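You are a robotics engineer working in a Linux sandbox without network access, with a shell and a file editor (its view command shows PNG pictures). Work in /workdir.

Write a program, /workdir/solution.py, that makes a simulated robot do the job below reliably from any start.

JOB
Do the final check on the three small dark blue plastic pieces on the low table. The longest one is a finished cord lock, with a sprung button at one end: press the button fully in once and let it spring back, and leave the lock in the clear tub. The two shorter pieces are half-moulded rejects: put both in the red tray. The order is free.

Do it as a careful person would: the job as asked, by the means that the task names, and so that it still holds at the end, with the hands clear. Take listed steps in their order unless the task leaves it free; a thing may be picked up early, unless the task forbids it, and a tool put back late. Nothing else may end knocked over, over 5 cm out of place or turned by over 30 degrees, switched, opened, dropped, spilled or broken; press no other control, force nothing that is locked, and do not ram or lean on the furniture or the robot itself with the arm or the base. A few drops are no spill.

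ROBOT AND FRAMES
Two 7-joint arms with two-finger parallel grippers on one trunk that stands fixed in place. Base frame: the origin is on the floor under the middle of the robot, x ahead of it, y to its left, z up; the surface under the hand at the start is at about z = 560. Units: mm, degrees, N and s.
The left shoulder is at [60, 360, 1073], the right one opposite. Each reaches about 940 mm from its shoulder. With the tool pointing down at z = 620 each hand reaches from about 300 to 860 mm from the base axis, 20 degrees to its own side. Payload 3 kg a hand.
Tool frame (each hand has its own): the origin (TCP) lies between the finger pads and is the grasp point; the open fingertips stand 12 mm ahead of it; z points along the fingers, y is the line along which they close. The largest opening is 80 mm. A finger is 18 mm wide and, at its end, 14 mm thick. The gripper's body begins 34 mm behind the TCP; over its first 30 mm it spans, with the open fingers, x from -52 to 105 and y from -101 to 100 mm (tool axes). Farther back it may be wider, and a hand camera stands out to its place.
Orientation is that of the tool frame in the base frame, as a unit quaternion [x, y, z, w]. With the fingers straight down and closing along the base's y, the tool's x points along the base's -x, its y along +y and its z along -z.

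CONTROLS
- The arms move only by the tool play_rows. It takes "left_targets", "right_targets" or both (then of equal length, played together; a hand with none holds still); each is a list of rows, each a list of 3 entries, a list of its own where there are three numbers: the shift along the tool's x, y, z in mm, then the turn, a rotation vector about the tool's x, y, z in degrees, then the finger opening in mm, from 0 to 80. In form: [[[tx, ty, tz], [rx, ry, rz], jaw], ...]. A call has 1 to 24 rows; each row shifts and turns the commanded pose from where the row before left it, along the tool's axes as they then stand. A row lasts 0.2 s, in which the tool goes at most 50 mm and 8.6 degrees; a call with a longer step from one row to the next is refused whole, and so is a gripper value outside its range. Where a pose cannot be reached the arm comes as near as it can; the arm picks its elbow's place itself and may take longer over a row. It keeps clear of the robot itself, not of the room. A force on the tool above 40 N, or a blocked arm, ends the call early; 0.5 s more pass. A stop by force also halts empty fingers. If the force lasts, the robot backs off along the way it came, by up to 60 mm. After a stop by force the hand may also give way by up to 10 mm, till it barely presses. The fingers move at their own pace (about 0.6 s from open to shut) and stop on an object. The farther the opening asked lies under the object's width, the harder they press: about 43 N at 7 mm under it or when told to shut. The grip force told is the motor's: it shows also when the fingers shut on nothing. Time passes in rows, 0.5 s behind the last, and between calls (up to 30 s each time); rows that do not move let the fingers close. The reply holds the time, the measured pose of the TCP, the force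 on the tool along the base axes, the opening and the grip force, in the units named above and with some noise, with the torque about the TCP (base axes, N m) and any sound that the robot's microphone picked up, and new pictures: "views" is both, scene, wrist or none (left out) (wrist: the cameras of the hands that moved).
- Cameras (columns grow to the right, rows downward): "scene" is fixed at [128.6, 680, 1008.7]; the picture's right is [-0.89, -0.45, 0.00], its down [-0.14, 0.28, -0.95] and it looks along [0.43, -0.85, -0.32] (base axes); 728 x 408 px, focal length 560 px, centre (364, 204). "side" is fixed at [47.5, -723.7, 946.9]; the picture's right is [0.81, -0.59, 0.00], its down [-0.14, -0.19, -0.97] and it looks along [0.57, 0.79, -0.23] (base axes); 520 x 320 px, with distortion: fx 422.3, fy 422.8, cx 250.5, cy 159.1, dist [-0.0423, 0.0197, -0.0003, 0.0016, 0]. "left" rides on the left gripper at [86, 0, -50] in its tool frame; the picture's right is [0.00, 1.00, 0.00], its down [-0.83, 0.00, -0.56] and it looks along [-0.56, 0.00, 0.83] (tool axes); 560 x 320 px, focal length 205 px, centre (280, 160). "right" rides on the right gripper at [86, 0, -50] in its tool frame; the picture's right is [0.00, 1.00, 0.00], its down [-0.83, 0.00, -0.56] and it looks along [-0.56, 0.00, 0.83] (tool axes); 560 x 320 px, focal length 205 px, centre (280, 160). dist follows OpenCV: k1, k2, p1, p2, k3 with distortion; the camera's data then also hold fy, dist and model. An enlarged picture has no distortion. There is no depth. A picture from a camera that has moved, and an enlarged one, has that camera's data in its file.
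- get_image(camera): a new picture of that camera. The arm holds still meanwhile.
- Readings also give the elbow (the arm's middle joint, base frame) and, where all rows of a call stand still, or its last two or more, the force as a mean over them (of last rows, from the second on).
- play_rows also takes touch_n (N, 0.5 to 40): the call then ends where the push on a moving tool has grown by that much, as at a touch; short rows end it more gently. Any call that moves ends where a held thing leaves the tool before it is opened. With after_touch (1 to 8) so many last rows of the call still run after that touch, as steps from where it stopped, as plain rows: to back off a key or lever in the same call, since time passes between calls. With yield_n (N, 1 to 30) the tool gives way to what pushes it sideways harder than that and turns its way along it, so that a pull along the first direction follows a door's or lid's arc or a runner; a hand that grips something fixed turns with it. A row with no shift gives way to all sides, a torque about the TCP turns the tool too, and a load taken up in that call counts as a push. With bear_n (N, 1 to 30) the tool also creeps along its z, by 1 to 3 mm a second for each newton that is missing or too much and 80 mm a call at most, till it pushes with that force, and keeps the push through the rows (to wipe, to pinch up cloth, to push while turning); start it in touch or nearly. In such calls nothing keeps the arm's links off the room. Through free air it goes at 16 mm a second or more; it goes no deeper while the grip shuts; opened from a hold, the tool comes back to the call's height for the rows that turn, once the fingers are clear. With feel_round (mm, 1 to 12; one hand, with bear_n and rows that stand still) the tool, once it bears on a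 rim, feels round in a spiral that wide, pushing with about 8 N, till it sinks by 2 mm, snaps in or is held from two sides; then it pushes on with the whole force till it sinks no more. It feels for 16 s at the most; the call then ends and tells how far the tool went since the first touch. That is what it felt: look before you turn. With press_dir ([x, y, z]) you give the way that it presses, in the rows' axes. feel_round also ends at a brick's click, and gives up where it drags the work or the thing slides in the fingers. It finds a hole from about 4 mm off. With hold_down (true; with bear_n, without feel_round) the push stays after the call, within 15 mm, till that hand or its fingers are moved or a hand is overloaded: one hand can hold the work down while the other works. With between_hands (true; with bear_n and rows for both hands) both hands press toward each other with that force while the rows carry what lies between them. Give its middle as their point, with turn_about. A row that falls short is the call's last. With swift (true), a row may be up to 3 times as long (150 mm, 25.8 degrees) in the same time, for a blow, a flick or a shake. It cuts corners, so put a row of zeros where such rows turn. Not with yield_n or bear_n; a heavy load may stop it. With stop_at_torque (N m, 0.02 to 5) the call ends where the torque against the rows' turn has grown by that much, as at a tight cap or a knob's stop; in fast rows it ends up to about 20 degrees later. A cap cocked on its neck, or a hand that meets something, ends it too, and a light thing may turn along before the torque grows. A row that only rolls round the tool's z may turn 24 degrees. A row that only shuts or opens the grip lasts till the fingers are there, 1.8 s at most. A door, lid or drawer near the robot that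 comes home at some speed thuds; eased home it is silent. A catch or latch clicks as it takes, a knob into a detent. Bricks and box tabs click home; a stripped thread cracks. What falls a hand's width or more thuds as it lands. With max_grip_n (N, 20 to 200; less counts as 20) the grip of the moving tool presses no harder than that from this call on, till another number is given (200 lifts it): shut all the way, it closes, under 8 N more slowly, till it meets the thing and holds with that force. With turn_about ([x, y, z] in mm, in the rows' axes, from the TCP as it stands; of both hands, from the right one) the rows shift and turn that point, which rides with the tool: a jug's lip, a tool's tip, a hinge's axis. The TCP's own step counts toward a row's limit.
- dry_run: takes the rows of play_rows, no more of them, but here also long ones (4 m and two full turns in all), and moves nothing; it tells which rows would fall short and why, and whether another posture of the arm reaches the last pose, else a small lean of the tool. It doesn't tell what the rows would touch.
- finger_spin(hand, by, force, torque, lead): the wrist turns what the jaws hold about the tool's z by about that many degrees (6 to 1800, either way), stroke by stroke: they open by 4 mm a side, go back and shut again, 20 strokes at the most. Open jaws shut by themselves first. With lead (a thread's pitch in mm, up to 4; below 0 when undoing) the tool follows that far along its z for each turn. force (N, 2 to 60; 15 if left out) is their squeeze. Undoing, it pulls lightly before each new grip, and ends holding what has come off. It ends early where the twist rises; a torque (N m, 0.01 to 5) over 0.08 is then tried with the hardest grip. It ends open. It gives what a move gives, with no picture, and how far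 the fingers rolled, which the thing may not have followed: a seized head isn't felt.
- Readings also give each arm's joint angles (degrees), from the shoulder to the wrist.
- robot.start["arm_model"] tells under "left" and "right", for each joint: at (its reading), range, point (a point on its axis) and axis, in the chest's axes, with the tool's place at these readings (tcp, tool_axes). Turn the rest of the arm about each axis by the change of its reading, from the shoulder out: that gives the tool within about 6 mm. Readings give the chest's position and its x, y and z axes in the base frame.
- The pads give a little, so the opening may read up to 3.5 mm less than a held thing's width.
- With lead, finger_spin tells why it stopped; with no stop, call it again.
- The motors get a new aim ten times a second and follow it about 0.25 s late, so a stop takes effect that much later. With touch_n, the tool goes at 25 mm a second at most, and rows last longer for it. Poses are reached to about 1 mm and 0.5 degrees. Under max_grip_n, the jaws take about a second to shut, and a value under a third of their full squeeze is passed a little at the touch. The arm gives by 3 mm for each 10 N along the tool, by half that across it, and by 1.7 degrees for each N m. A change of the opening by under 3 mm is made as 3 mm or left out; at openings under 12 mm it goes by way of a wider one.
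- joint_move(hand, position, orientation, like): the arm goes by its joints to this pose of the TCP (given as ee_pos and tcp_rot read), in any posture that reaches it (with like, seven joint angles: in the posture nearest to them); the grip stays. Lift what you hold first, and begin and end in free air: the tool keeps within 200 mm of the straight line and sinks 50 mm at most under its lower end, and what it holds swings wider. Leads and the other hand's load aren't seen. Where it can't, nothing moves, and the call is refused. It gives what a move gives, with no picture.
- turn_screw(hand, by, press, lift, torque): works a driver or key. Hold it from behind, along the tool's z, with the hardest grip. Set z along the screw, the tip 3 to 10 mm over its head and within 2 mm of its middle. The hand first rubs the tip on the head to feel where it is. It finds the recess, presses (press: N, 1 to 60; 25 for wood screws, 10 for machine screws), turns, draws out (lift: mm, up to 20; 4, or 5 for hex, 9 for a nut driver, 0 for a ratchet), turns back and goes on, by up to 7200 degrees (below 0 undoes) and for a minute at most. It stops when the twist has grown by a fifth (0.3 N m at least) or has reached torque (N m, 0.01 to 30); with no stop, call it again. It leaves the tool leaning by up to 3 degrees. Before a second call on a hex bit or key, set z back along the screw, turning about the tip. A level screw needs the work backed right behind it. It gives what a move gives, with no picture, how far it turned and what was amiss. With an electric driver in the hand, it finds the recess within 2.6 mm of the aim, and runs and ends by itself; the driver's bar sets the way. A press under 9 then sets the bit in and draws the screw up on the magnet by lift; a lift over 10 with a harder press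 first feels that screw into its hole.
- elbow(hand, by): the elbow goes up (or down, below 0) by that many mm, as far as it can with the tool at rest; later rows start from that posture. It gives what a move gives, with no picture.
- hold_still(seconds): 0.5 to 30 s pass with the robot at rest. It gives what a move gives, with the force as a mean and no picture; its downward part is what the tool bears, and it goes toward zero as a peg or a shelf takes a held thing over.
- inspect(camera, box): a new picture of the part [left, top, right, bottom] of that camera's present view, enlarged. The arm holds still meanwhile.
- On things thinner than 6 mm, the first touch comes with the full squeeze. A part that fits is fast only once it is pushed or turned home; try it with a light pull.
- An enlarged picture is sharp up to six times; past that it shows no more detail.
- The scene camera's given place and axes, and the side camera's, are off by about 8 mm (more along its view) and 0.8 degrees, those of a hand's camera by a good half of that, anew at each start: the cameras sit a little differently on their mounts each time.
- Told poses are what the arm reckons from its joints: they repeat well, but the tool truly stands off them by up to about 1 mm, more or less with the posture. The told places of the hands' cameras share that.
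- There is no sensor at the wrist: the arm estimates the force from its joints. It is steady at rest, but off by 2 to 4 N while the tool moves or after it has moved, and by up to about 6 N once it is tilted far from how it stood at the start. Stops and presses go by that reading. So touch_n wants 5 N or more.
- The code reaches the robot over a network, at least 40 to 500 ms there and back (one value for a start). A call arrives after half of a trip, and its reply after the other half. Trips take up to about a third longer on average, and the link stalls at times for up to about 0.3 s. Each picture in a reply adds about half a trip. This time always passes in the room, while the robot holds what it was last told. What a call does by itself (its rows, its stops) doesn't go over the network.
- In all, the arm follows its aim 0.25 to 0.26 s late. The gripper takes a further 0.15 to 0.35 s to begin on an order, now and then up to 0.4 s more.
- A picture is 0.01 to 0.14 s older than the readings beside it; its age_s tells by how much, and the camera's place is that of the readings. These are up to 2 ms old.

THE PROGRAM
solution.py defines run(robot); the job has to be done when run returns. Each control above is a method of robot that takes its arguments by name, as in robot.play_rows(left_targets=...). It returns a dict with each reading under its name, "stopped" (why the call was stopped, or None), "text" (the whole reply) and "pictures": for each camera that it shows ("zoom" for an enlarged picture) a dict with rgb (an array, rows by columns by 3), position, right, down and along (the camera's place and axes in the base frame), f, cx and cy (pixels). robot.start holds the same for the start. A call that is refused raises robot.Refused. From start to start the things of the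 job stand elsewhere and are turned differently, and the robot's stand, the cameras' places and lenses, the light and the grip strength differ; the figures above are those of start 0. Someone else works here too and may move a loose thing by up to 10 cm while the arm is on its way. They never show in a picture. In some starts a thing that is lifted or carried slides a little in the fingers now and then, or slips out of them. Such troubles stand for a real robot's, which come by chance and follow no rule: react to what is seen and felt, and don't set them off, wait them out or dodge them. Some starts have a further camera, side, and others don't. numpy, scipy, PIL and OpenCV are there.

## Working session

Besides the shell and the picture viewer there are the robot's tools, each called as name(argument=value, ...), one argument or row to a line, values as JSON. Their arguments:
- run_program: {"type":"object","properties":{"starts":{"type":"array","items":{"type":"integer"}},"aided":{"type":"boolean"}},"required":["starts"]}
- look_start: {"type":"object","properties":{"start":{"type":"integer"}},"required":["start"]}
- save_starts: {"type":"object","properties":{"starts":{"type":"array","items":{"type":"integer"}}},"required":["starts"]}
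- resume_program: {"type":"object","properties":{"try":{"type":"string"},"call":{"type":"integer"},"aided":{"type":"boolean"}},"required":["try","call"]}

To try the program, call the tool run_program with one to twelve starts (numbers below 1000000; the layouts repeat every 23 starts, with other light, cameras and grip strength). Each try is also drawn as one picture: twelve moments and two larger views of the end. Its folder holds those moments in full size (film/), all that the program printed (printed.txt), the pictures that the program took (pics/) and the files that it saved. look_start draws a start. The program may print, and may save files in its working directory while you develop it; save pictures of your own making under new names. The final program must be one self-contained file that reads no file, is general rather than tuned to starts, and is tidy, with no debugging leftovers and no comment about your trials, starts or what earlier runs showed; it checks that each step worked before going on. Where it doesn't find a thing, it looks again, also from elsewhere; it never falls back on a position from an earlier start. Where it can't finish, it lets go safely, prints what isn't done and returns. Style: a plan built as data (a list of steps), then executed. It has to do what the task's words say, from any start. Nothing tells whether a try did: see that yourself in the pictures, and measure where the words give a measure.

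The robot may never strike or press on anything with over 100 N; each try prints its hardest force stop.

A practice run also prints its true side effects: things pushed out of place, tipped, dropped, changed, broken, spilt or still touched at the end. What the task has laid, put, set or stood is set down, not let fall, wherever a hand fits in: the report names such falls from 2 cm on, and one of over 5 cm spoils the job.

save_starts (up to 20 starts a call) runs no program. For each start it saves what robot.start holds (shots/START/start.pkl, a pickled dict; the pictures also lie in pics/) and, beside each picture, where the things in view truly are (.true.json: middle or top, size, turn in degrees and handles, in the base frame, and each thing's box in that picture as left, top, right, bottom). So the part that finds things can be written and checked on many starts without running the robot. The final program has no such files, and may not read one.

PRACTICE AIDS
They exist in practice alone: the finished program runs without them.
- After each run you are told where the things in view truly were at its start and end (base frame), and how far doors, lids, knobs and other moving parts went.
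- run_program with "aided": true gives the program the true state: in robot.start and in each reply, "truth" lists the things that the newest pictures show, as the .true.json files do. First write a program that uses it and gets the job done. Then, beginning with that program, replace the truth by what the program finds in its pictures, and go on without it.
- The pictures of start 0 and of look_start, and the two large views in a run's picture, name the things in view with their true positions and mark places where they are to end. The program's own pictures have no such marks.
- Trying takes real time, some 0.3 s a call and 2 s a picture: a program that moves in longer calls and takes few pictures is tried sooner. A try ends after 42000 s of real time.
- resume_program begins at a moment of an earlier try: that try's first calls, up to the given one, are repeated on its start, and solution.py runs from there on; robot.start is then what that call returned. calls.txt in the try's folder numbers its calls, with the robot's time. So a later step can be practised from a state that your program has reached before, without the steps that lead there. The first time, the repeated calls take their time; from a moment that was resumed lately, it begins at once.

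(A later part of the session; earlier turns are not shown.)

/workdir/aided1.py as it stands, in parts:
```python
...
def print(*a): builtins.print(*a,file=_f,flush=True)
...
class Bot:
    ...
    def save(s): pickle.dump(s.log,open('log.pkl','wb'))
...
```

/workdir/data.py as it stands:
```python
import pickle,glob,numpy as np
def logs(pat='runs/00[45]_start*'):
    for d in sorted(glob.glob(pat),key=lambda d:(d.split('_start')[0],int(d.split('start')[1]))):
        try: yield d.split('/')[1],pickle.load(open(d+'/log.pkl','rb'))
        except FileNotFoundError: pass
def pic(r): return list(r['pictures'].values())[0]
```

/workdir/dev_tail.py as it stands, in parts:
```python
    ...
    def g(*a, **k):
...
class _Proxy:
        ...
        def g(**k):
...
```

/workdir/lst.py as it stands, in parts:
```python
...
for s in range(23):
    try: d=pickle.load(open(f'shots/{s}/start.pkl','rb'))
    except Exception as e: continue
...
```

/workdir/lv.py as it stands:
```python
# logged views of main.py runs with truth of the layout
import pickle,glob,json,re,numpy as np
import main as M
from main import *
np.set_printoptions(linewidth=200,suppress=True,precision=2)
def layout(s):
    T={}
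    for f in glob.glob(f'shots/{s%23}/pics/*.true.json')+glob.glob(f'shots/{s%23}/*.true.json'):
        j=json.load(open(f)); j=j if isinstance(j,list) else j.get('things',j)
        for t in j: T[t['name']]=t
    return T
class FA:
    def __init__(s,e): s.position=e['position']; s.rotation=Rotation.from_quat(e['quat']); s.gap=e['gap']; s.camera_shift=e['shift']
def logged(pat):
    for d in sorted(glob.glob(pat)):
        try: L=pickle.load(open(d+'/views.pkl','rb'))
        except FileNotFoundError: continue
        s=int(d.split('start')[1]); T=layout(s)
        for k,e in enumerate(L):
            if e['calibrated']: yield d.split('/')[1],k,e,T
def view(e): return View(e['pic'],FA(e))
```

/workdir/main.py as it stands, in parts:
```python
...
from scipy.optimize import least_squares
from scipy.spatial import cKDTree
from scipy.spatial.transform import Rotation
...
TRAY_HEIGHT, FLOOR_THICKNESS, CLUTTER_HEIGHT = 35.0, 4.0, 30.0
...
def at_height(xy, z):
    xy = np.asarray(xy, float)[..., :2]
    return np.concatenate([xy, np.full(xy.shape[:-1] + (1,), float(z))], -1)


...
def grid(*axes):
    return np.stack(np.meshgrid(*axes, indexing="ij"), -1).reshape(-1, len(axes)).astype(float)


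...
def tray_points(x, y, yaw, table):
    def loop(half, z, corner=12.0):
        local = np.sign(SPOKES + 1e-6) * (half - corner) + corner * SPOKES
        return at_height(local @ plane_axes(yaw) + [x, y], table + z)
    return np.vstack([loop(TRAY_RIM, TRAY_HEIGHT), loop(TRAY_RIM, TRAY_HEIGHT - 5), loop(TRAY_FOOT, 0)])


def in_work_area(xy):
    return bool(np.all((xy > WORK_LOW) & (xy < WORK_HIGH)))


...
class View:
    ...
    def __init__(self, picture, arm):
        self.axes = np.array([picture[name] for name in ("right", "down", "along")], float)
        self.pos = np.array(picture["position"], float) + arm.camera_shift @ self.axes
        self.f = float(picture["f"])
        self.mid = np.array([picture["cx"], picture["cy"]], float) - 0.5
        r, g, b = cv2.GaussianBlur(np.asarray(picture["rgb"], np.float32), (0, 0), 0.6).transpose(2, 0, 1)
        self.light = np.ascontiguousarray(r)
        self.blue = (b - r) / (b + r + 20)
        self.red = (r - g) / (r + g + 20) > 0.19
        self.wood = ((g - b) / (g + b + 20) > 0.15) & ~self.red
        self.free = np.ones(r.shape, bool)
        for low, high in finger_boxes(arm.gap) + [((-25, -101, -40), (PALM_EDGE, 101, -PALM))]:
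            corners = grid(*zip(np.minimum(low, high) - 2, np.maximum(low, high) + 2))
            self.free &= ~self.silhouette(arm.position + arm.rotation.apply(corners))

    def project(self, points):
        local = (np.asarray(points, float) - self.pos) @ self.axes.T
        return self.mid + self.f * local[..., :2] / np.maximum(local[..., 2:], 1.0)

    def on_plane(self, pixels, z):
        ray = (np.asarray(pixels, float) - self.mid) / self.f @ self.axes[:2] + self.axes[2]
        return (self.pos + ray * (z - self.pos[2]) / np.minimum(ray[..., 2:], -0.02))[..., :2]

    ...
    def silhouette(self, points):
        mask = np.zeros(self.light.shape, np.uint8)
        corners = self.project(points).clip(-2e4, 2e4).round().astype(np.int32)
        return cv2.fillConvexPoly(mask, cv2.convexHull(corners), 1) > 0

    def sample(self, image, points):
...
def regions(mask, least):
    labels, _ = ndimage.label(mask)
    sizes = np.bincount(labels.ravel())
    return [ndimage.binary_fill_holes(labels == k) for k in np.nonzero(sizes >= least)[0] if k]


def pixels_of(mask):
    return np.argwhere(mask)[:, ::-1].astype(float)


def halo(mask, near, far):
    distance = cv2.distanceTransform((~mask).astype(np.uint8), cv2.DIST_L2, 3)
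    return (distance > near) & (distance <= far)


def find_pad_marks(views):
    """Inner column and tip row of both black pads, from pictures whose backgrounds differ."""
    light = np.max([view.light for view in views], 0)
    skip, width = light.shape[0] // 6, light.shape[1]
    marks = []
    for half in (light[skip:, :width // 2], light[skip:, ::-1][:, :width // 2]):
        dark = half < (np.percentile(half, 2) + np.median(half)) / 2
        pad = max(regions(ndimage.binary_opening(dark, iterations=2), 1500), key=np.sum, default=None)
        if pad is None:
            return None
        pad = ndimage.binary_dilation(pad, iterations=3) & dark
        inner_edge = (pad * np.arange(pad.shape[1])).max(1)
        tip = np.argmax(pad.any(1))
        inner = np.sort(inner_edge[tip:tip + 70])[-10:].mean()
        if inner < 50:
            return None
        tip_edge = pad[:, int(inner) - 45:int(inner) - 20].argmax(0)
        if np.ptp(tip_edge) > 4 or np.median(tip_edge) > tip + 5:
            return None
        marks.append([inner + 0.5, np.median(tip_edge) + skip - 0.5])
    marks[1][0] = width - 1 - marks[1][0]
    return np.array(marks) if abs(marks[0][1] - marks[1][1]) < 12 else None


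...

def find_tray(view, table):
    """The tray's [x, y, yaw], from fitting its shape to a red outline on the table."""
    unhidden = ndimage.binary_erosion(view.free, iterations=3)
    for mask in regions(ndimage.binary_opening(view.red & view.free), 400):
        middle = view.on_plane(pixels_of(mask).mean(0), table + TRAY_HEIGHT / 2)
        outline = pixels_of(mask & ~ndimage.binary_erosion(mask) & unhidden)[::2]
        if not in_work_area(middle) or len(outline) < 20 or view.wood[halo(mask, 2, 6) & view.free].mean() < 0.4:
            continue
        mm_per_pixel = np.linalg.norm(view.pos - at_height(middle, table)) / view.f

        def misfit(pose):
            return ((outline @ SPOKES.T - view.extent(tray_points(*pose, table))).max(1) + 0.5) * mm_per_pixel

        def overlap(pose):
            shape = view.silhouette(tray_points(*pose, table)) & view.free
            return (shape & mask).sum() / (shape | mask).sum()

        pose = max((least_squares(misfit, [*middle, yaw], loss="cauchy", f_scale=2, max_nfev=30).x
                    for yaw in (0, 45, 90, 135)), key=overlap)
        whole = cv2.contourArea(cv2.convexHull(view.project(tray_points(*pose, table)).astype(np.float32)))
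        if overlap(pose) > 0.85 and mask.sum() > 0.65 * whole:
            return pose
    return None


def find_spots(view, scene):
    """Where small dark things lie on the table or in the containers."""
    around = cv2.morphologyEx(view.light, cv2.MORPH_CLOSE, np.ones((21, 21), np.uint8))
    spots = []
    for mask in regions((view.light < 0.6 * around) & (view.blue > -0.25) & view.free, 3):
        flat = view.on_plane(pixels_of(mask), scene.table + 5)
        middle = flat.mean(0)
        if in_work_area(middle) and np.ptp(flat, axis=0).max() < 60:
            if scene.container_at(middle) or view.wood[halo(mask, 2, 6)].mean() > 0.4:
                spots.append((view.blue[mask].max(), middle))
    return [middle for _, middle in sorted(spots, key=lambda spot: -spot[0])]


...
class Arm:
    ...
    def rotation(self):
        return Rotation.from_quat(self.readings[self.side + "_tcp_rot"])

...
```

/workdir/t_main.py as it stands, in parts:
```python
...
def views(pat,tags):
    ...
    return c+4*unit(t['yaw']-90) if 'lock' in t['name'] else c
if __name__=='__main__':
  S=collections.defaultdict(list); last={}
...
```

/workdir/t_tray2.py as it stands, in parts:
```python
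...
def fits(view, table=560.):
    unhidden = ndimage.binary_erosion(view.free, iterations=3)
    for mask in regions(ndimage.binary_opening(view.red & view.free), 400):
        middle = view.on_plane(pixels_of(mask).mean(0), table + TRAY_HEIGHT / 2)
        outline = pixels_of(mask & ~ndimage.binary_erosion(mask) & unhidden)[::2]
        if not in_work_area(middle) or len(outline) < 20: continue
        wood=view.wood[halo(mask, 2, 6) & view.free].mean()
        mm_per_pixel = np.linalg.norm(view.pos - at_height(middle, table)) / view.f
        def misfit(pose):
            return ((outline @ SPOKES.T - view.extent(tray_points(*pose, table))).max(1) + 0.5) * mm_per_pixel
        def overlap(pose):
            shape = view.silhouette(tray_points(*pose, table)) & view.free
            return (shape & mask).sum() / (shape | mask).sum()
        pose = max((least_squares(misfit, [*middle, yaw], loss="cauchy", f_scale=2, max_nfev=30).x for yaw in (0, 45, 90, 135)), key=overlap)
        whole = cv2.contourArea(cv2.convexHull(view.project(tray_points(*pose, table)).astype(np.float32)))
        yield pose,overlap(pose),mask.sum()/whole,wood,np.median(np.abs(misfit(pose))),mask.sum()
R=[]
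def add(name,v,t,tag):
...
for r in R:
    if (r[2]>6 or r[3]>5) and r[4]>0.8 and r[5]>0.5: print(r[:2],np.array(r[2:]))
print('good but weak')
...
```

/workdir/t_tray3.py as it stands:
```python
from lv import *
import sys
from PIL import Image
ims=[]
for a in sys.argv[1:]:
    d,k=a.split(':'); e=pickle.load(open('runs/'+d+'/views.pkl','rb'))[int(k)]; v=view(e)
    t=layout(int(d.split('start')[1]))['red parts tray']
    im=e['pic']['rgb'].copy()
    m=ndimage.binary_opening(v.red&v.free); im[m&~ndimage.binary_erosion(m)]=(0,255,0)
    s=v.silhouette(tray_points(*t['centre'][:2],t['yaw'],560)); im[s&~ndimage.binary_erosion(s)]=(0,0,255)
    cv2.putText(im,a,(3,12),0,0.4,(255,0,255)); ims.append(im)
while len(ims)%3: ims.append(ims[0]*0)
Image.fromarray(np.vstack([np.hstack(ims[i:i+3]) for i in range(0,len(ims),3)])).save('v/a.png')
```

View /workdir/v/a.png

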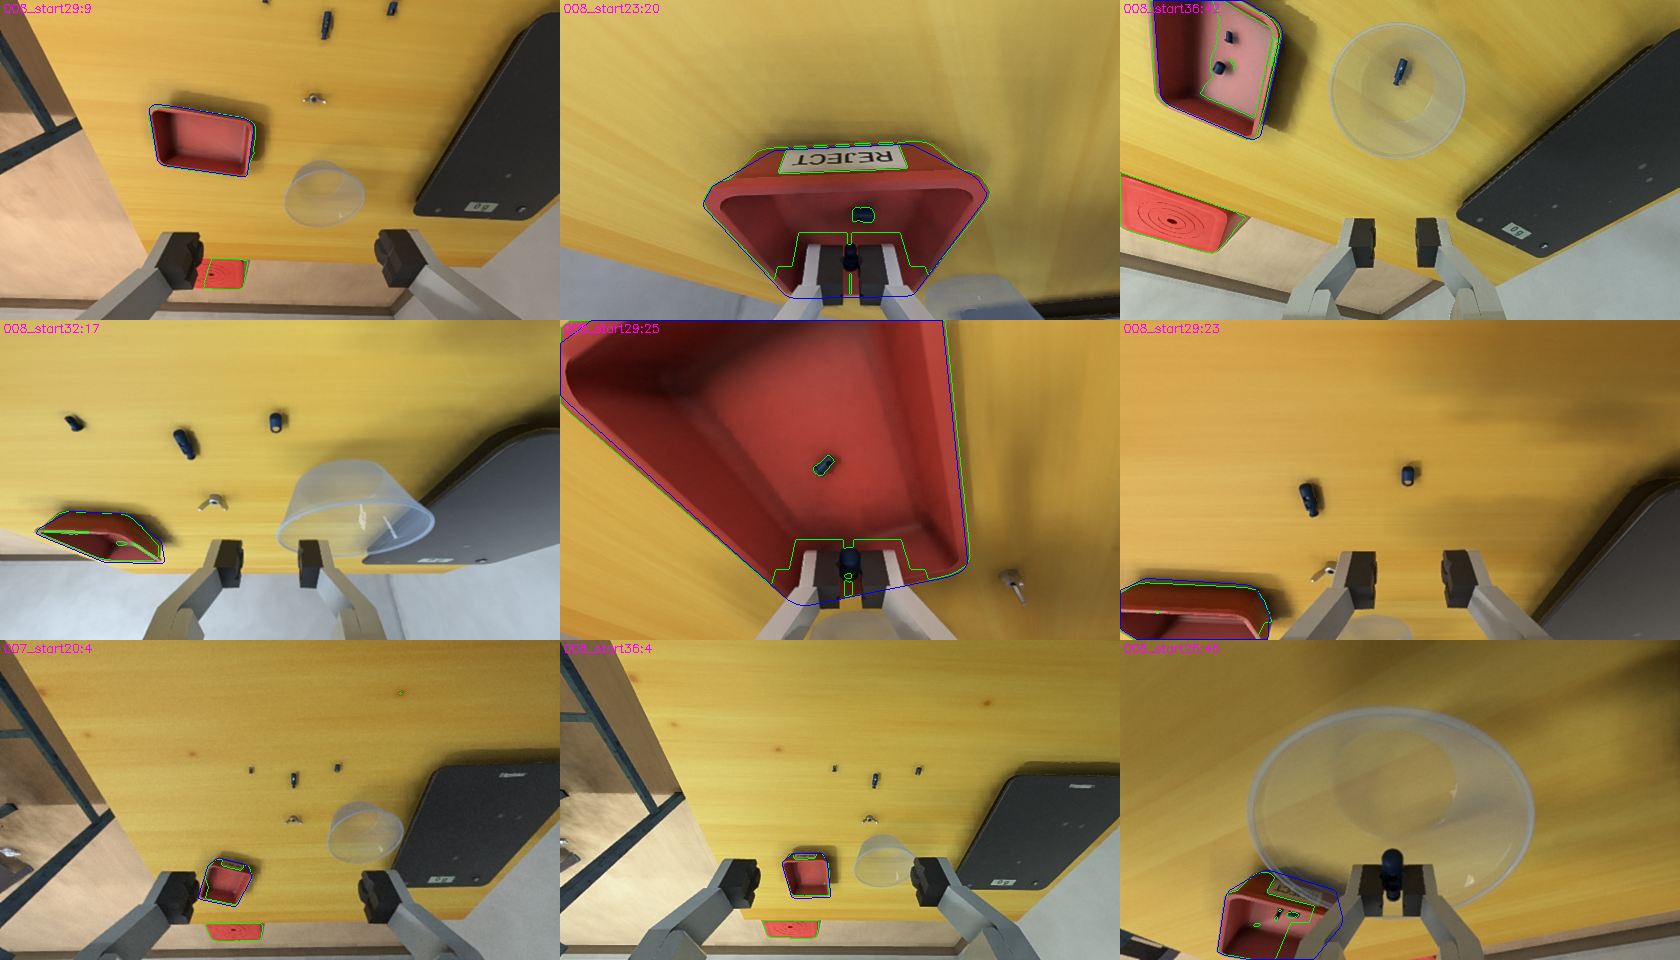

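save_starts(
  starts=[1000,1001,1002,1003,1004,1005,1006,1007,1008,1009,1010,1011,1012,1013,1014,1015,1016,1017,1018,1019],
)

```text
shots/1000: start.pkl, pics/000_scene.true.json, pics/000_right.true.json, pics/000_left.true.json, pics/000_side.true.json
shots/1001: start.pkl, pics/000_scene.true.json, pics/000_right.true.json, pics/000_left.true.json, pics/000_side.true.json
shots/1002: start.pkl, pics/000_scene.true.json, pics/000_right.true.json, pics/000_left.true.json, pics/000_side.true.json
shots/1003: start.pkl, pics/000_scene.true.json, pics/000_right.true.json, pics/000_left.true.json, pics/000_side.true.json
shots/1004: start.pkl, pics/000_scene.true.json, pics/000_right.true.json, pics/000_left.true.json, pics/000_side.true.json
shots/1005: start.pkl, pics/000_scene.true.json, pics/000_right.true.json, pics/000_left.true.json, pics/000_side.true.json
shots/1006: start.pkl, pics/000_scene.true.json, pics/000_right.true.json, pics/000_left.true.json, pics/000_side.true.json
shots/1007: start.pkl, pics/000_scene.true.json, pics/000_right.true.json, pics/000_left.true.json, pics/000_side.true.json
shots/1008: start.pkl, pics/000_scene.true.json, pics/000_right.true.json, pics/000_left.true.json, pics/000_side.true.json
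shots/1009: start.pkl, pics/000_scene.true.json, pics/000_right.true.json, pics/000_left.true.json, pics/000_side.true.json
shots/1010: start.pkl, pics/000_scene.true.json, pics/000_right.true.json, pics/000_left.true.json, pics/000_side.true.json
shots/1011: start.pkl, pics/000_scene.true.json, pics/000_right.true.json, pics/000_left.true.json, pics/000_side.true.json
shots/1012: start.pkl, pics/000_scene.true.json, pics/000_right.true.json, pics/000_left.true.json, pics/000_side.true.json
shots/1013: start.pkl, pics/000_scene.true.json, pics/000_right.true.json, pics/000_left.true.json, pics/000_side.true.json
shots/1014: start.pkl, pics/000_scene.true.json, pics/000_right.true.json, pics/000_left.true.json, pics/000_side.true.json
shots/1015: start.pkl, pics/000_scene.true.json, pics/000_right.true.json, pics/000_left.true.json, pics/000_side.true.json
shots/1016: start.pkl, pics/000_scene.true.json, pics/000_right.true.json, pics/000_left.true.json, pics/000_side.true.json
shots/1017: start.pkl, pics/000_scene.true.json, pics/000_right.true.json, pics/000_left.true.json, pics/000_side.true.json
shots/1018: start.pkl, pics/000_scene.true.json, pics/000_right.true.json, pics/000_left.true.json, pics/000_side.true.json
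shots/1019: start.pkl, pics/000_scene.true.json, pics/000_right.true.json, pics/000_left.true.json, pics/000_side.true.json
```

save_starts(
  starts=[1020,1021,1022,1023,1024,1025,1026,1027,1028,1029,1030,1031,1032,1033,1034,1035,1036,1037,1038,1039],
)

```text
shots/1020: start.pkl, pics/000_scene.true.json, pics/000_right.true.json, pics/000_left.true.json, pics/000_side.true.json
shots/1021: start.pkl, pics/000_scene.true.json, pics/000_right.true.json, pics/000_left.true.json, pics/000_side.true.json
shots/1022: start.pkl, pics/000_scene.true.json, pics/000_right.true.json, pics/000_left.true.json, pics/000_side.true.json
shots/1023: start.pkl, pics/000_scene.true.json, pics/000_right.true.json, pics/000_left.true.json, pics/000_side.true.json
shots/1024: start.pkl, pics/000_scene.true.json, pics/000_right.true.json, pics/000_left.true.json, pics/000_side.true.json
shots/1025: start.pkl, pics/000_scene.true.json, pics/000_right.true.json, pics/000_left.true.json, pics/000_side.true.json
shots/1026: start.pkl, pics/000_scene.true.json, pics/000_right.true.json, pics/000_left.true.json, pics/000_side.true.json
shots/1027: start.pkl, pics/000_scene.true.json, pics/000_right.true.json, pics/000_left.true.json, pics/000_side.true.json
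shots/1028: start.pkl, pics/000_scene.true.json, pics/000_right.true.json, pics/000_left.true.json, pics/000_side.true.json
shots/1029: start.pkl, pics/000_scene.true.json, pics/000_right.true.json, pics/000_left.true.json, pics/000_side.true.json
shots/1030: start.pkl, pics/000_scene.true.json, pics/000_right.true.json, pics/000_left.true.json, pics/000_side.true.json
shots/1031: start.pkl, pics/000_scene.true.json, pics/000_right.true.json, pics/000_left.true.json, pics/000_side.true.json
shots/1032: start.pkl, pics/000_scene.true.json, pics/000_right.true.json, pics/000_left.true.json, pics/000_side.true.json
shots/1033: start.pkl, pics/000_scene.true.json, pics/000_right.true.json, pics/000_left.true.json, pics/000_side.true.json
shots/1034: start.pkl, pics/000_scene.true.json, pics/000_right.true.json, pics/000_left.true.json, pics/000_side.true.json
shots/1035: start.pkl, pics/000_scene.true.json, pics/000_right.true.json, pics/000_left.true.json, pics/000_side.true.json
shots/1036: start.pkl, pics/000_scene.true.json, pics/000_right.true.json, pics/000_left.true.json, pics/000_side.true.json
shots/1037: start.pkl, pics/000_scene.true.json, pics/000_right.true.json, pics/000_left.true.json, pics/000_side.true.json
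shots/1038: start.pkl, pics/000_scene.true.json, pics/000_right.true.json, pics/000_left.true.json, pics/000_side.true.json
shots/1039: start.pkl, pics/000_scene.true.json, pics/000_right.true.json, pics/000_left.true.json, pics/000_side.true.json
```

save_starts(
  starts=[1040,1041,1042,1043,1044,1045,1046,1047,1048,1049,1050,1051,1052,1053,1054,1055,1056,1057,1058,1059],
)

```text
shots/1040: start.pkl, pics/000_scene.true.json, pics/000_right.true.json, pics/000_left.true.json, pics/000_side.true.json
shots/1041: start.pkl, pics/000_scene.true.json, pics/000_right.true.json, pics/000_left.true.json, pics/000_side.true.json
shots/1042: start.pkl, pics/000_scene.true.json, pics/000_right.true.json, pics/000_left.true.json, pics/000_side.true.json
shots/1043: start.pkl, pics/000_scene.true.json, pics/000_right.true.json, pics/000_left.true.json, pics/000_side.true.json
shots/1044: start.pkl, pics/000_scene.true.json, pics/000_right.true.json, pics/000_left.true.json, pics/000_side.true.json
shots/1045: start.pkl, pics/000_scene.true.json, pics/000_right.true.json, pics/000_left.true.json, pics/000_side.true.json
shots/1046: start.pkl, pics/000_scene.true.json, pics/000_right.true.json, pics/000_left.true.json, pics/000_side.true.json
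shots/1047: start.pkl, pics/000_scene.true.json, pics/000_right.true.json, pics/000_left.true.json, pics/000_side.true.json
shots/1048: start.pkl, pics/000_scene.true.json, pics/000_right.true.json, pics/000_left.true.json, pics/000_side.true.json
shots/1049: start.pkl, pics/000_scene.true.json, pics/000_right.true.json, pics/000_left.true.json, pics/000_side.true.json
shots/1050: start.pkl, pics/000_scene.true.json, pics/000_right.true.json, pics/000_left.true.json, pics/000_side.true.json
shots/1051: start.pkl, pics/000_scene.true.json, pics/000_right.true.json, pics/000_left.true.json, pics/000_side.true.json
shots/1052: start.pkl, pics/000_scene.true.json, pics/000_right.true.json, pics/000_left.true.json, pics/000_side.true.json
shots/1053: start.pkl, pics/000_scene.true.json, pics/000_right.true.json, pics/000_left.true.json, pics/000_side.true.json
shots/1054: start.pkl, pics/000_scene.true.json, pics/000_right.true.json, pics/000_left.true.json, pics/000_side.true.json
shots/1055: start.pkl, pics/000_scene.true.json, pics/000_right.true.json, pics/000_left.true.json, pics/000_side.true.json
shots/1056: start.pkl, pics/000_scene.true.json, pics/000_right.true.json, pics/000_left.true.json, pics/000_side.true.json
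shots/1057: start.pkl, pics/000_scene.true.json, pics/000_right.true.json, pics/000_left.true.json, pics/000_side.true.json
shots/1058: start.pkl, pics/000_scene.true.json, pics/000_right.true.json, pics/000_left.true.json, pics/000_side.true.json
shots/1059: start.pkl, pics/000_scene.true.json, pics/000_right.true.json, pics/000_left.true.json, pics/000_side.true.json
```

save_starts(
  starts=[1060,1061,1062,1063,1064,1065,1066,1067,1068,1069,1070,1071,1072,1073,1074,1075,1076,1077,1078,1079],
)

```text
shots/1060: start.pkl, pics/000_scene.true.json, pics/000_right.true.json, pics/000_left.true.json, pics/000_side.true.json
shots/1061: start.pkl, pics/000_scene.true.json, pics/000_right.true.json, pics/000_left.true.json, pics/000_side.true.json
shots/1062: start.pkl, pics/000_scene.true.json, pics/000_right.true.json, pics/000_left.true.json, pics/000_side.true.json
shots/1063: start.pkl, pics/000_scene.true.json, pics/000_right.true.json, pics/000_left.true.json, pics/000_side.true.json
shots/1064: start.pkl, pics/000_scene.true.json, pics/000_right.true.json, pics/000_left.true.json, pics/000_side.true.json
shots/1065: start.pkl, pics/000_scene.true.json, pics/000_right.true.json, pics/000_left.true.json, pics/000_side.true.json
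shots/1066: start.pkl, pics/000_scene.true.json, pics/000_right.true.json, pics/000_left.true.json, pics/000_side.true.json
shots/1067: start.pkl, pics/000_scene.true.json, pics/000_right.true.json, pics/000_left.true.json, pics/000_side.true.json
shots/1068: start.pkl, pics/000_scene.true.json, pics/000_right.true.json, pics/000_left.true.json, pics/000_side.true.json
shots/1069: start.pkl, pics/000_scene.true.json, pics/000_right.true.json, pics/000_left.true.json, pics/000_side.true.json
shots/1070: start.pkl, pics/000_scene.true.json, pics/000_right.true.json, pics/000_left.true.json, pics/000_side.true.json
shots/1071: start.pkl, pics/000_scene.true.json, pics/000_right.true.json, pics/000_left.true.json, pics/000_side.true.json
shots/1072: start.pkl, pics/000_scene.true.json, pics/000_right.true.json, pics/000_left.true.json, pics/000_side.true.json
shots/1073: start.pkl, pics/000_scene.true.json, pics/000_right.true.json, pics/000_left.true.json, pics/000_side.true.json
shots/1074: start.pkl, pics/000_scene.true.json, pics/000_right.true.json, pics/000_left.true.json, pics/000_side.true.json
shots/1075: start.pkl, pics/000_scene.true.json, pics/000_right.true.json, pics/000_left.true.json, pics/000_side.true.json
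shots/1076: start.pkl, pics/000_scene.true.json, pics/000_right.true.json, pics/000_left.true.json, pics/000_side.true.json
shots/1077: start.pkl, pics/000_scene.true.json, pics/000_right.true.json, pics/000_left.true.json, pics/000_side.true.json
shots/1078: start.pkl, pics/000_scene.true.json, pics/000_right.true.json, pics/000_left.true.json, pics/000_side.true.json
shots/1079: start.pkl, pics/000_scene.true.json, pics/000_right.true.json, pics/000_left.true.json, pics/000_side.true.json
```

```bash
cd /workdir && cat > t_col.py <<'EOF'
from lv import *
import os
from PIL import Image
def shots():
    for d in sorted(glob.glob('shots/*'),key=lambda d:int(d.split('/')[1])):
        s=int(d.split('/')[1]); st=pickle.load(open(d+'/start.pkl','rb'))
        for h in('left','right'):
            e=dict(pic=st['pictures'][h],position=np.array(st[h+'_ee_pos']),quat=st[h+'_tcp_rot'],gap=80.,shift=np.zeros(3))
            yield s,h,e,layout(s)
if __name__=='__main__':
  R=[];E=[]
  for s,h,e,T in shots():
    v=view(e); rgb=e['pic']['rgb'].astype(float)
    tp=at_height(grid(np.arange(330,560,10),np.arange(-60,150,10)),560); px=v.project(tp).round().astype(int)
    ok=(px[:,0]>=0)&(px[:,0]<560)&(px[:,1]>=0)&(px[:,1]<320); px=px[ok]; px=px[v.free[px[:,1],px[:,0]]]
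    if len(px)<30: continue
    w=np.median(rgb[px[:,1],px[:,0]],0)
    t=T['red parts tray']; m=ndimage.binary_erosion(v.silhouette(tray_points(*t['centre'][:2],t['yaw'],560))&v.free,iterations=7)
    tr=np.median(rgb[m],0) if m.sum()>50 else np.full(3,np.nan)
    R.append([s,*w,(w[1]-w[2])/(w[0]-w[2]),(w[0]-w[1])/(w[0]+w[1]+20),(w[1]-w[2])/(w[1]+w[2]+20),*tr,(tr[1]-tr[2])/(tr[0]-tr[2]),(tr[0]-tr[1])/(tr[0]+tr[1]+20)]); E.append((s,h,e))
  R=np.array(R); print('s wood rgb hue redness woodness | tray rgb hue redness'); print(np.nanpercentile(R,[0,2,10,50,90,98,100],axis=0))
  pick=[*np.argsort(R[:,4])[:3],*np.argsort(R[:,6])[:3],*np.argsort(R[:,1])[:2],np.argmax(R[:,1])]
  ims=[]
  for k in pick:
    im=E[k][2]['pic']['rgb'].copy(); cv2.putText(im,f'{E[k][0]} {E[k][1]}',(3,12),0,0.4,(255,0,255)); ims.append(im)
  Image.fromarray(np.vstack([np.hstack(ims[i:i+3]) for i in range(0,len(ims),3)])).save('v/a.png')
EOF
python3 t_col.py
```

```text
s wood rgb hue redness woodness | tray rgb hue redness
[[   0.    130.    114.     45.      0.66    0.02    0.25   81.     36.     12.     -0.07    0.18]
 [   2.    144.    120.5    52.      0.67    0.04    0.27   90.12   37.78   30.9    -0.03    0.2 ]
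 [  10.    165.    140.     59.      0.7     0.06    0.29  110.45   48.9    42.9     0.01    0.24]
 [1028.    193.    161.     74.      0.74    0.08    0.34  145.     63.     57.      0.06    0.37]
 [1069.    224.    191.     95.      0.78    0.1     0.38  167.05   90.     85.2     0.1     0.42]
 [1077.    246.    205.    106.      0.82    0.11    0.39  182.44  105.22  101.98    0.17    0.43]
 [1079.    255.    223.5   118.      0.91    0.13    0.41  218.    125.    122.      0.32    0.44]]
```

View /workdir/v/a.png

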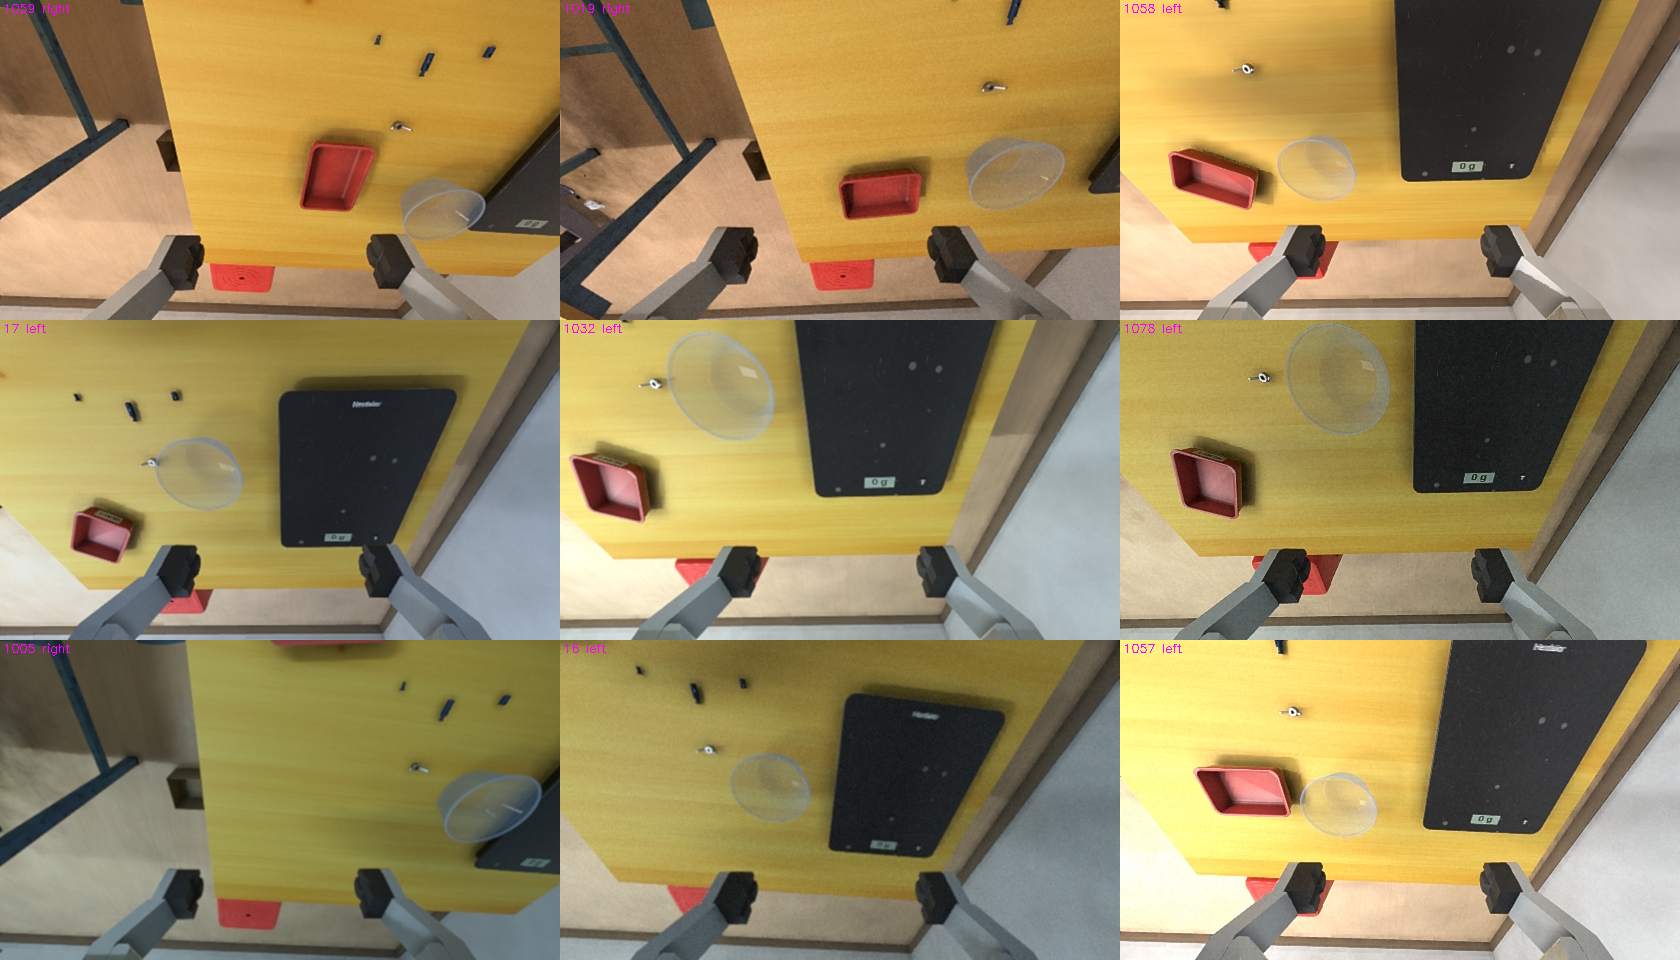

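```bash
cd /workdir && python3 - <<'EOF'
s=open('main.py').read()
s=s.replace("self.red = (r - g) / (r + g + 20) > 0.19","self.red = r - g > np.maximum(g - b, 0) + 0.07 * (r + g + 20)")
s=s.replace('''        mask = np.zeros(self.light.shape, np.uint8)
        corners = self.project(points).clip(-2e4, 2e4).round().astype(np.int32)
        return cv2.fillConvexPoly(mask, cv2.convexHull(corners), 1) > 0
''','''        return self.hull(self.project(points))

    def hull(self, pixels):
        corners = cv2.convexHull(pixels.clip(-2e4, 2e4).round().astype(np.int32))
        return cv2.fillConvexPoly(np.zeros(self.light.shape, np.uint8), corners, 1) > 0
''')
open('main.py','w').write(s)
s=open('t_tray2.py').read()
s=s.replace("        middle = view.on_plane","        fill=mask.sum(); mask=view.hull(pixels_of(mask))&view.free; fill/=mask.sum()\n        middle = view.on_plane",1)
s=s.replace("mask.sum()\nR=","fill\nR=")
s=s.replace("(r[2]>6 or r[3]>5) and r[4]>0.8","(r[2]>7 or r[3]>5) and r[4]>0.8")
open('t_tray2.py','w').write(s)
EOF
python3 t_tray2.py
```

```text
321 243
bad with overlap>0.8
('007_start19:55', '-') [ 32.81  88.77   0.98   0.51   1.     0.69   0.98 697.93]
('008_start23:4', '-') [  7.39   0.62   0.91   0.97   1.     1.73   0.97 899.46]
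('008_start26:4', '-') [  8.63   0.32   0.94   1.     1.     0.91   0.96 905.29]
('008_start29:23', '-') [ 11.12   2.14   0.97   0.82   1.     1.69   0.99 694.48]
('008_start29:26', 'hold') [  1.37  11.78   0.82   1.03   0.99   6.39   0.99 715.38]
('008_start32:45', '-') [ 11.3    1.91   0.93   0.99   0.98   1.     0.97 680.8 ]
('008_start32:47', 'hold') [ 17.71   4.3    0.96   0.9    0.95   1.43   0.98 713.38]
('008_start40:28', '-') [ 11.42   0.98   0.96   0.89   0.84   0.63   0.98 699.37]
('008_start40:39', '-') [ 10.84   0.09   0.88   0.73   0.83   0.56   0.84 691.65]
('005_start4', 'survey2') [  1.58   7.41   0.89   1.06   1.     3.5    0.99 885.12]
('005_start8', 'survey1') [  1.59   5.92   0.91   0.78   1.     2.67   0.98 908.16]
('005_start9', 'hover fini') [ 19.94   3.08   0.99   0.6    1.     1.12   0.98 686.5 ]
('005_start9', 'after empt') [  1.78   6.87   0.94   0.72   0.97   1.54   0.98 701.16]
('005_start10', 'hover fini') [ 12.81   1.41   0.99   0.59   1.     0.83   0.99 686.91]
('005_start10', 'survey1') [  8.41   0.54   0.96   1.01   1.     0.64   0.96 910.33]
('005_start10', 'hover half') [ 33.88  86.83   0.9    0.65   0.97   0.84   0.96 695.93]
('005_start12', 'hover half') [  7.29   1.44   0.98   0.8    0.97   0.35   0.95 699.37]
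('005_start13', 'hover fini') [ 10.92   3.15   0.96   0.58   0.82   0.68   0.9  696.35]
('005_start13', 'end') [  8.63   1.6    0.93   1.02   1.     1.07   0.94 906.33]
('005_start14', 'hover fini') [ 39.77  89.47   0.89   0.81   0.84   0.96   0.98 697.69]
('005_start15', 'survey2') [  9.72  15.6    0.85   0.76   1.     5.     0.99 880.07]
('005_start17', 'after red ') [  7.72   1.33   0.97   0.94   1.     0.79   0.99 714.59]
('005_start17', 'after2 red') [  8.82   0.86   0.98   1.02   1.     0.29   0.99 814.79]
('005_start17', 'end') [  7.72   0.61   0.93   0.97   1.     1.52   0.96 916.81]
good but weak
('008_start32:4', '-') [  3.47   3.36   0.9    1.     1.     1.86   0.98 917.53]
```

```bash
cd /workdir && python3 t_tray3.py 008_start29:26 008_start29:9 008_start32:47 008_start32:45 008_start40:28 008_start26:4 && python3 - <<'EOF'
import pickle,numpy as np
np.set_printoptions(linewidth=200,suppress=True,precision=2)
R=pickle.load(open('/workdir/v/tray.pkl','rb'))
for r in R:
    if r[1] in('hold','over red p') and r[8]<9 and (r[0][:3]=='005' and r[1]!='hold' or r[9]<680): print(r[0],np.array(r[2:]))
EOF
```

```text
007_start18:20 [  1.49   0.42   0.97   0.87   0.99   0.47   0.99 663.85]
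007_start18:30 [  0.38   0.3    0.95   0.66   0.99   0.84   0.98 664.57]
007_start19:24 [  0.76   0.02   0.97   0.89   0.99   0.67   0.98 670.56]
007_start19:38 [  2.87   1.5    0.94   0.69   0.99   1.01   0.97 669.94]
007_start20:21 [  0.88   0.24   0.97   0.75   0.98   0.51   0.98 664.74]
007_start20:26 [  1.29   0.37   0.98   0.99   0.99   0.68   0.98 645.59]
008_start23:14 [  1.25   0.08   0.98   0.94   0.91   0.82   0.98 631.48]
008_start23:20 [  1.99   0.24   0.98   0.77   0.99   0.96   0.86 640.11]
008_start26:18 [  2.3    0.51   0.97   1.02   0.83   0.39   0.98 628.59]
008_start26:27 [  0.5    0.07   0.98   1.     0.82   0.18   0.99 628.24]
008_start29:16 [  1.51   0.89   0.97   0.89   1.     0.4    0.99 660.69]
008_start29:25 [ 27.4    2.09   0.95   0.26   0.98   1.74   0.99 660.28]
008_start32:29 [  2.21   2.28   0.98   0.78   1.     0.83   0.99 672.98]
008_start36:21 [  1.26   0.89   0.96   0.73   0.91   0.6    0.98 672.69]
008_start36:28 [ 30.26  89.63   0.75   0.74   0.99   0.49   0.98 664.91]
008_start39:18 [  0.92   0.45   0.98   0.88   0.99   0.52   0.99 670.6 ]
008_start39:28 [  2.     0.58   0.95   0.7    0.98   0.75   0.97 670.51]
008_start40:21 [  0.72   0.39   0.97   0.87   1.     0.76   0.99 662.04]
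008_start44:21 [  2.75   0.94   0.97   1.02   0.83   0.66   0.88 626.85]
008_start44:27 [  2.18   0.36   0.97   0.93   0.86   0.42   0.98 620.08]
005_start4 [  0.49   0.13   0.98   1.     0.99   0.56   0.99 694.33]
005_start4 [  0.91   0.15   0.98   0.98   0.99   0.44   0.99 695.  ]
005_start7 [  1.92   0.58   0.98   0.84   0.98   0.57   0.98 701.86]
005_start7 [  1.69   0.1    0.98   0.86   1.     0.34   0.99 701.77]
005_start8 [  1.16   0.95   0.98   0.88   0.98   0.44   0.98 694.08]
005_start8 [  0.83   0.42   0.98   0.9    0.99   0.39   0.99 694.08]
005_start9 [ 30.96  88.92   0.74   0.89   0.99   0.86   0.99 700.28]
005_start9 [  1.08   0.11   0.97   0.95   0.99   0.46   0.99 698.99]
005_start10 [  0.95   0.38   0.98   0.95   0.99   0.42   0.99 699.81]
005_start10 [  1.12   1.31   0.98   0.94   0.99   0.47   0.99 699.22]
005_start11 [  1.05   0.41   0.97   0.95   0.99   0.42   0.99 707.47]
005_start11 [  1.21   0.78   0.98   0.97   0.99   0.46   0.99 707.94]
005_start12 [  1.52   0.68   0.98   0.96   0.99   0.6    0.99 705.39]
005_start12 [  1.22   0.34   0.98   0.98   0.99   0.46   0.99 704.46]
005_start13 [  1.59   0.82   0.97   0.87   0.98   0.38   0.99 697.22]
005_start13 [  1.29   0.63   0.98   0.83   0.99   0.54   0.99 695.  ]
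005_start14 [  2.24   0.12   0.98   0.93   0.99   0.69   0.99 706.  ]
005_start14 [  1.65   0.23   0.98   0.95   1.     0.53   0.99 705.52]
005_start15 [  0.69   0.7    0.97   1.01   0.99   0.71   0.99 691.47]
005_start15 [  1.68   0.43   0.97   0.98   0.99   0.49   0.99 691.17]
005_start16 [  2.04   0.07   0.97   0.97   0.99   0.68   0.99 704.92]
005_start16 [  2.33   1.37   0.97   0.98   1.     0.52   0.99 704.6 ]
005_start17 [  0.22   1.6    0.96   0.86   0.98   0.99   0.99 703.9 ]
005_start17 [  1.28   0.71   0.98   0.85   0.99   0.51   0.99 705.21]
```

View /workdir/v/a.png

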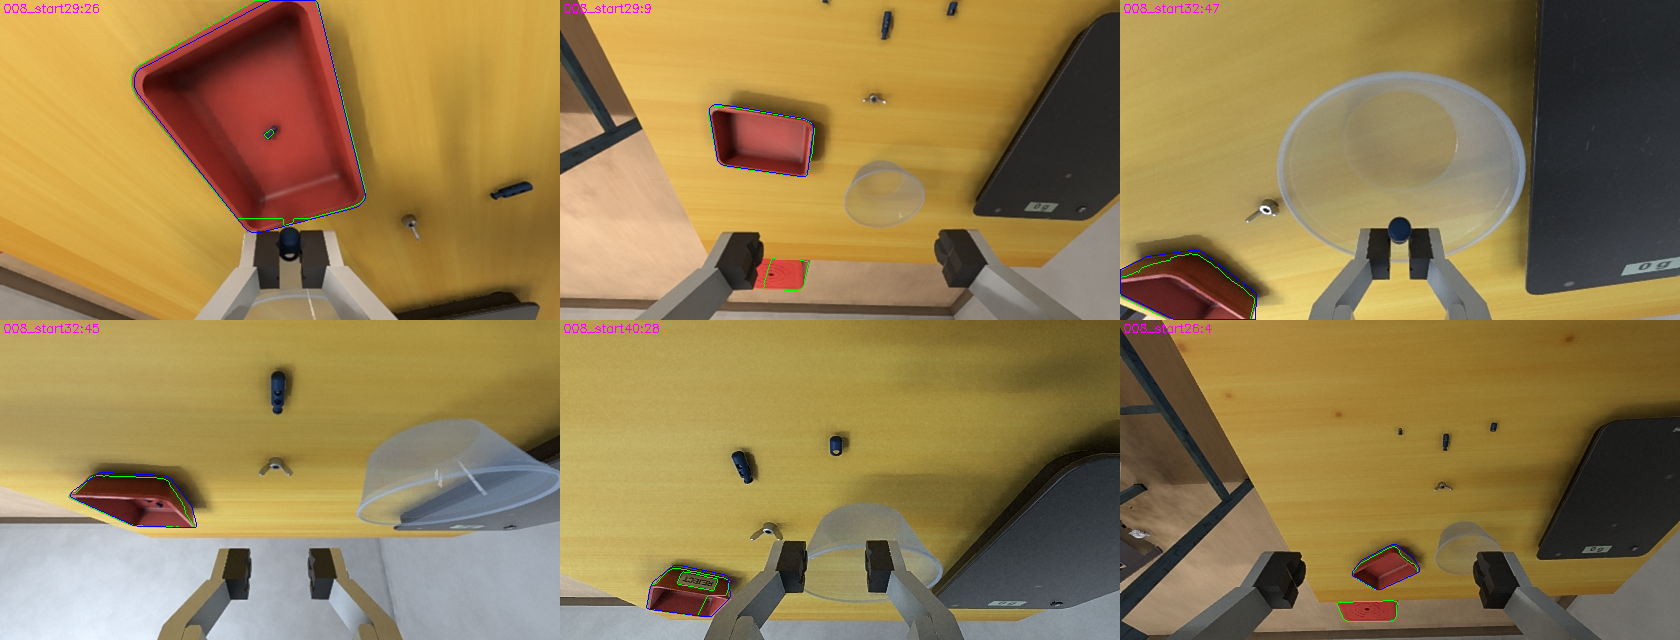

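```bash
cd /workdir && python3 - <<'EOF'
s=open('main.py').read()
a=s.index("def find_tray"); b=s.index("def find_spots")
s=s[:a]+'''def find_tray(view, table, least_seen=0.6):
    """The tray's [x, y, yaw], from fitting its shape to a red outline on the table."""
    unhidden = ndimage.binary_erosion(view.free, iterations=3)
    for red in regions(ndimage.binary_opening(view.red & view.free), 400):
        mask = view.hull(pixels_of(red)) & view.free
        middle = view.on_plane(pixels_of(mask).mean(0), table + TRAY_HEIGHT / 2)
        outline = pixels_of(mask & ~ndimage.binary_erosion(mask) & unhidden)[::2]
        if not in_work_area(middle) or len(outline) < 20 or view.wood[halo(mask, 2, 6) & view.free].mean() < 0.4:
            continue
        mm_per_pixel = np.linalg.norm(view.pos - at_height(middle, table)) / view.f

        def drawn(pose):
            return view.project(tray_points(*pose, table))

        def misfit(pose):
            edges = ConvexHull(drawn(pose)).equations
            return (outline @ edges[:, :2].T + edges[:, 2]).max(1) * mm_per_pixel

        def overlap(pose):
            shape = view.hull(drawn(pose)) & view.free
            return (shape & mask).sum() / (shape | mask).sum()

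        pose = max((least_squares(misfit, [*middle, yaw], loss="soft_l1", max_nfev=30).x
                    for yaw in range(0, 180, 30)), key=overlap)
        if overlap(pose) > 0.88 and red.sum() > least_seen * ConvexHull(drawn(pose)).volume:
            return pose
    return None


'''+s[b:]
s=s.replace("from scipy.spatial import cKDTree","from scipy.spatial import ConvexHull, cKDTree")
open('main.py','w').write(s)
EOF
cat > t_tray4.py <<'EOF'
from lv import *
import t_main,t_col,time,collections
S=collections.defaultdict(list)
def add(name,v,t,tag):
    for ls in (0.6,0.9):
        q=find_tray(v,560.,ls)
        e=[np.nan]*2 if q is None else [np.linalg.norm(q[:2]-t['centre'][:2]),abs((q[2]-t['yaw']+90)%180-90)]
        S[tag,ls].append(e)
        if e[0]>(25 if tag=='start' else 9) or e[1]>(10 if tag=='start' else 5): print(name,tag,ls,np.array(e))
        if q is None: 
            if ls==0.6: S[tag,0.9].append(e)
            break
t0=time.time()
for name,k,e,T in logged('runs/00[78]*'):
    if e['kind']=='get_image':
        over=np.linalg.norm(e['position'][:2]-T['red parts tray']['centre'][:2])<70
        add(f'{name}:{k}',view(e),T['red parts tray'],('hold' if e['holding'] else 'look')+('over' if over else '')+('hi' if e['position'][2]>760 else 'lo'))
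for name,h,t,v,T in t_main.views('runs/005*',('survey1','survey2','over','after2','hover')):
    add(name,v,layout(int(name.split('start')[1]))['red parts tray'],t[:10])
for s,h,e,T in t_col.shots(): add(f'{s}{h}',view(e),T['red parts tray'],'start')
for k,a in sorted(S.items()):
    a=np.array(a,float); g=a[~np.isnan(a[:,0])]
    print(k,len(g),'/',len(a),*((g.mean(0),g.max(0)) if len(g) else ()))
print(time.time()-t0)
EOF
python3 t_tray4.py
```

```text
008_start29:23 looklo 0.6 [9.19 0.34]
008_start32:17 looklo 0.6 [5.25 6.28]
008_start32:17 looklo 0.9 [5.25 6.28]
008_start32:45 looklo 0.6 [10.23  2.06]
008_start32:45 looklo 0.9 [10.23  2.06]
008_start32:47 holdlo 0.6 [15.16  1.44]
008_start40:28 looklo 0.6 [10.53  0.41]
008_start40:39 looklo 0.6 [11.26  0.07]
005_start13 over empty 0.6 [9.32 0.67]
005_start17 after2 red 0.6 [9.27 0.79]
005_start17 after2 red 0.9 [9.27 0.79]
1003left start 0.6 [28.79  1.19]
1003left start 0.9 [28.79  1.19]
1011left start 0.6 [25.6   0.71]
1011left start 0.9 [25.6   0.71]
1048left start 0.6 [25.67  1.01]
('after2 emp', 0.6) 8 / 12 [3.14 0.96] [5.76 2.35]
('after2 emp', 0.9) 5 / 12 [3.26 0.76] [4.75 1.84]
('after2 red', 0.6) 24 / 24 [2.45 0.46] [9.27 1.1 ]
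('after2 red', 0.9) 24 / 24 [2.45 0.46] [9.27 1.1 ]
('holdlo', 0.6) 2 / 11 [10.33  0.74] [15.16  1.44]
('holdlo', 0.9) 0 / 11
('holdoverlo', 0.6) 24 / 25 [1.76 0.38] [2.91 0.9 ]
('holdoverlo', 0.9) 7 / 25 [1.58 0.33] [2.5  0.56]
('hover fini', 0.6) 7 / 24 [4.79 1.33] [8.9  2.37]
('hover fini', 0.9) 0 / 24
('hover half', 0.6) 4 / 24 [3.71 1.23] [7.38 1.48]
('hover half', 0.9) 0 / 24
('lookhi', 0.6) 31 / 46 [3.51 0.63] [8.01 2.51]
('lookhi', 0.9) 26 / 46 [3.51 0.66] [8.01 2.51]
('looklo', 0.6) 7 / 55 [8.52 1.82] [11.26  6.28]
('looklo', 0.9) 2 / 55 [7.74 4.17] [10.23  6.28]
('lookoverhi', 0.6) 33 / 33 [2.19 0.35] [3.75 0.9 ]
('lookoverhi', 0.9) 33 / 33 [2.19 0.35] [3.75 0.9 ]
('over empty', 0.6) 4 / 12 [4.59 0.99] [9.32 2.19]
('over empty', 0.9) 1 / 12 [1.95 0.9 ] [1.95 0.9 ]
('over red p', 0.6) 24 / 24 [1.55 0.39] [2.66 0.68]
('over red p', 0.9) 16 / 24 [1.55 0.35] [2.66 0.68]
('start', 0.6) 178 / 206 [7.16 0.62] [28.79  3.1 ]
('start', 0.9) 160 / 206 [6.88 0.62] [28.79  3.1 ]
('survey1', 0.6) 20 / 24 [2.47 1.07] [8.95 3.3 ]
('survey1', 0.9) 15 / 24 [2.47 1.18] [8.95 3.3 ]
('survey2', 0.6) 21 / 24 [2.17 0.57] [4.98 1.64]
('survey2', 0.9) 20 / 24 [2.25 0.57] [4.98 1.64]
63.1368989944458
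```

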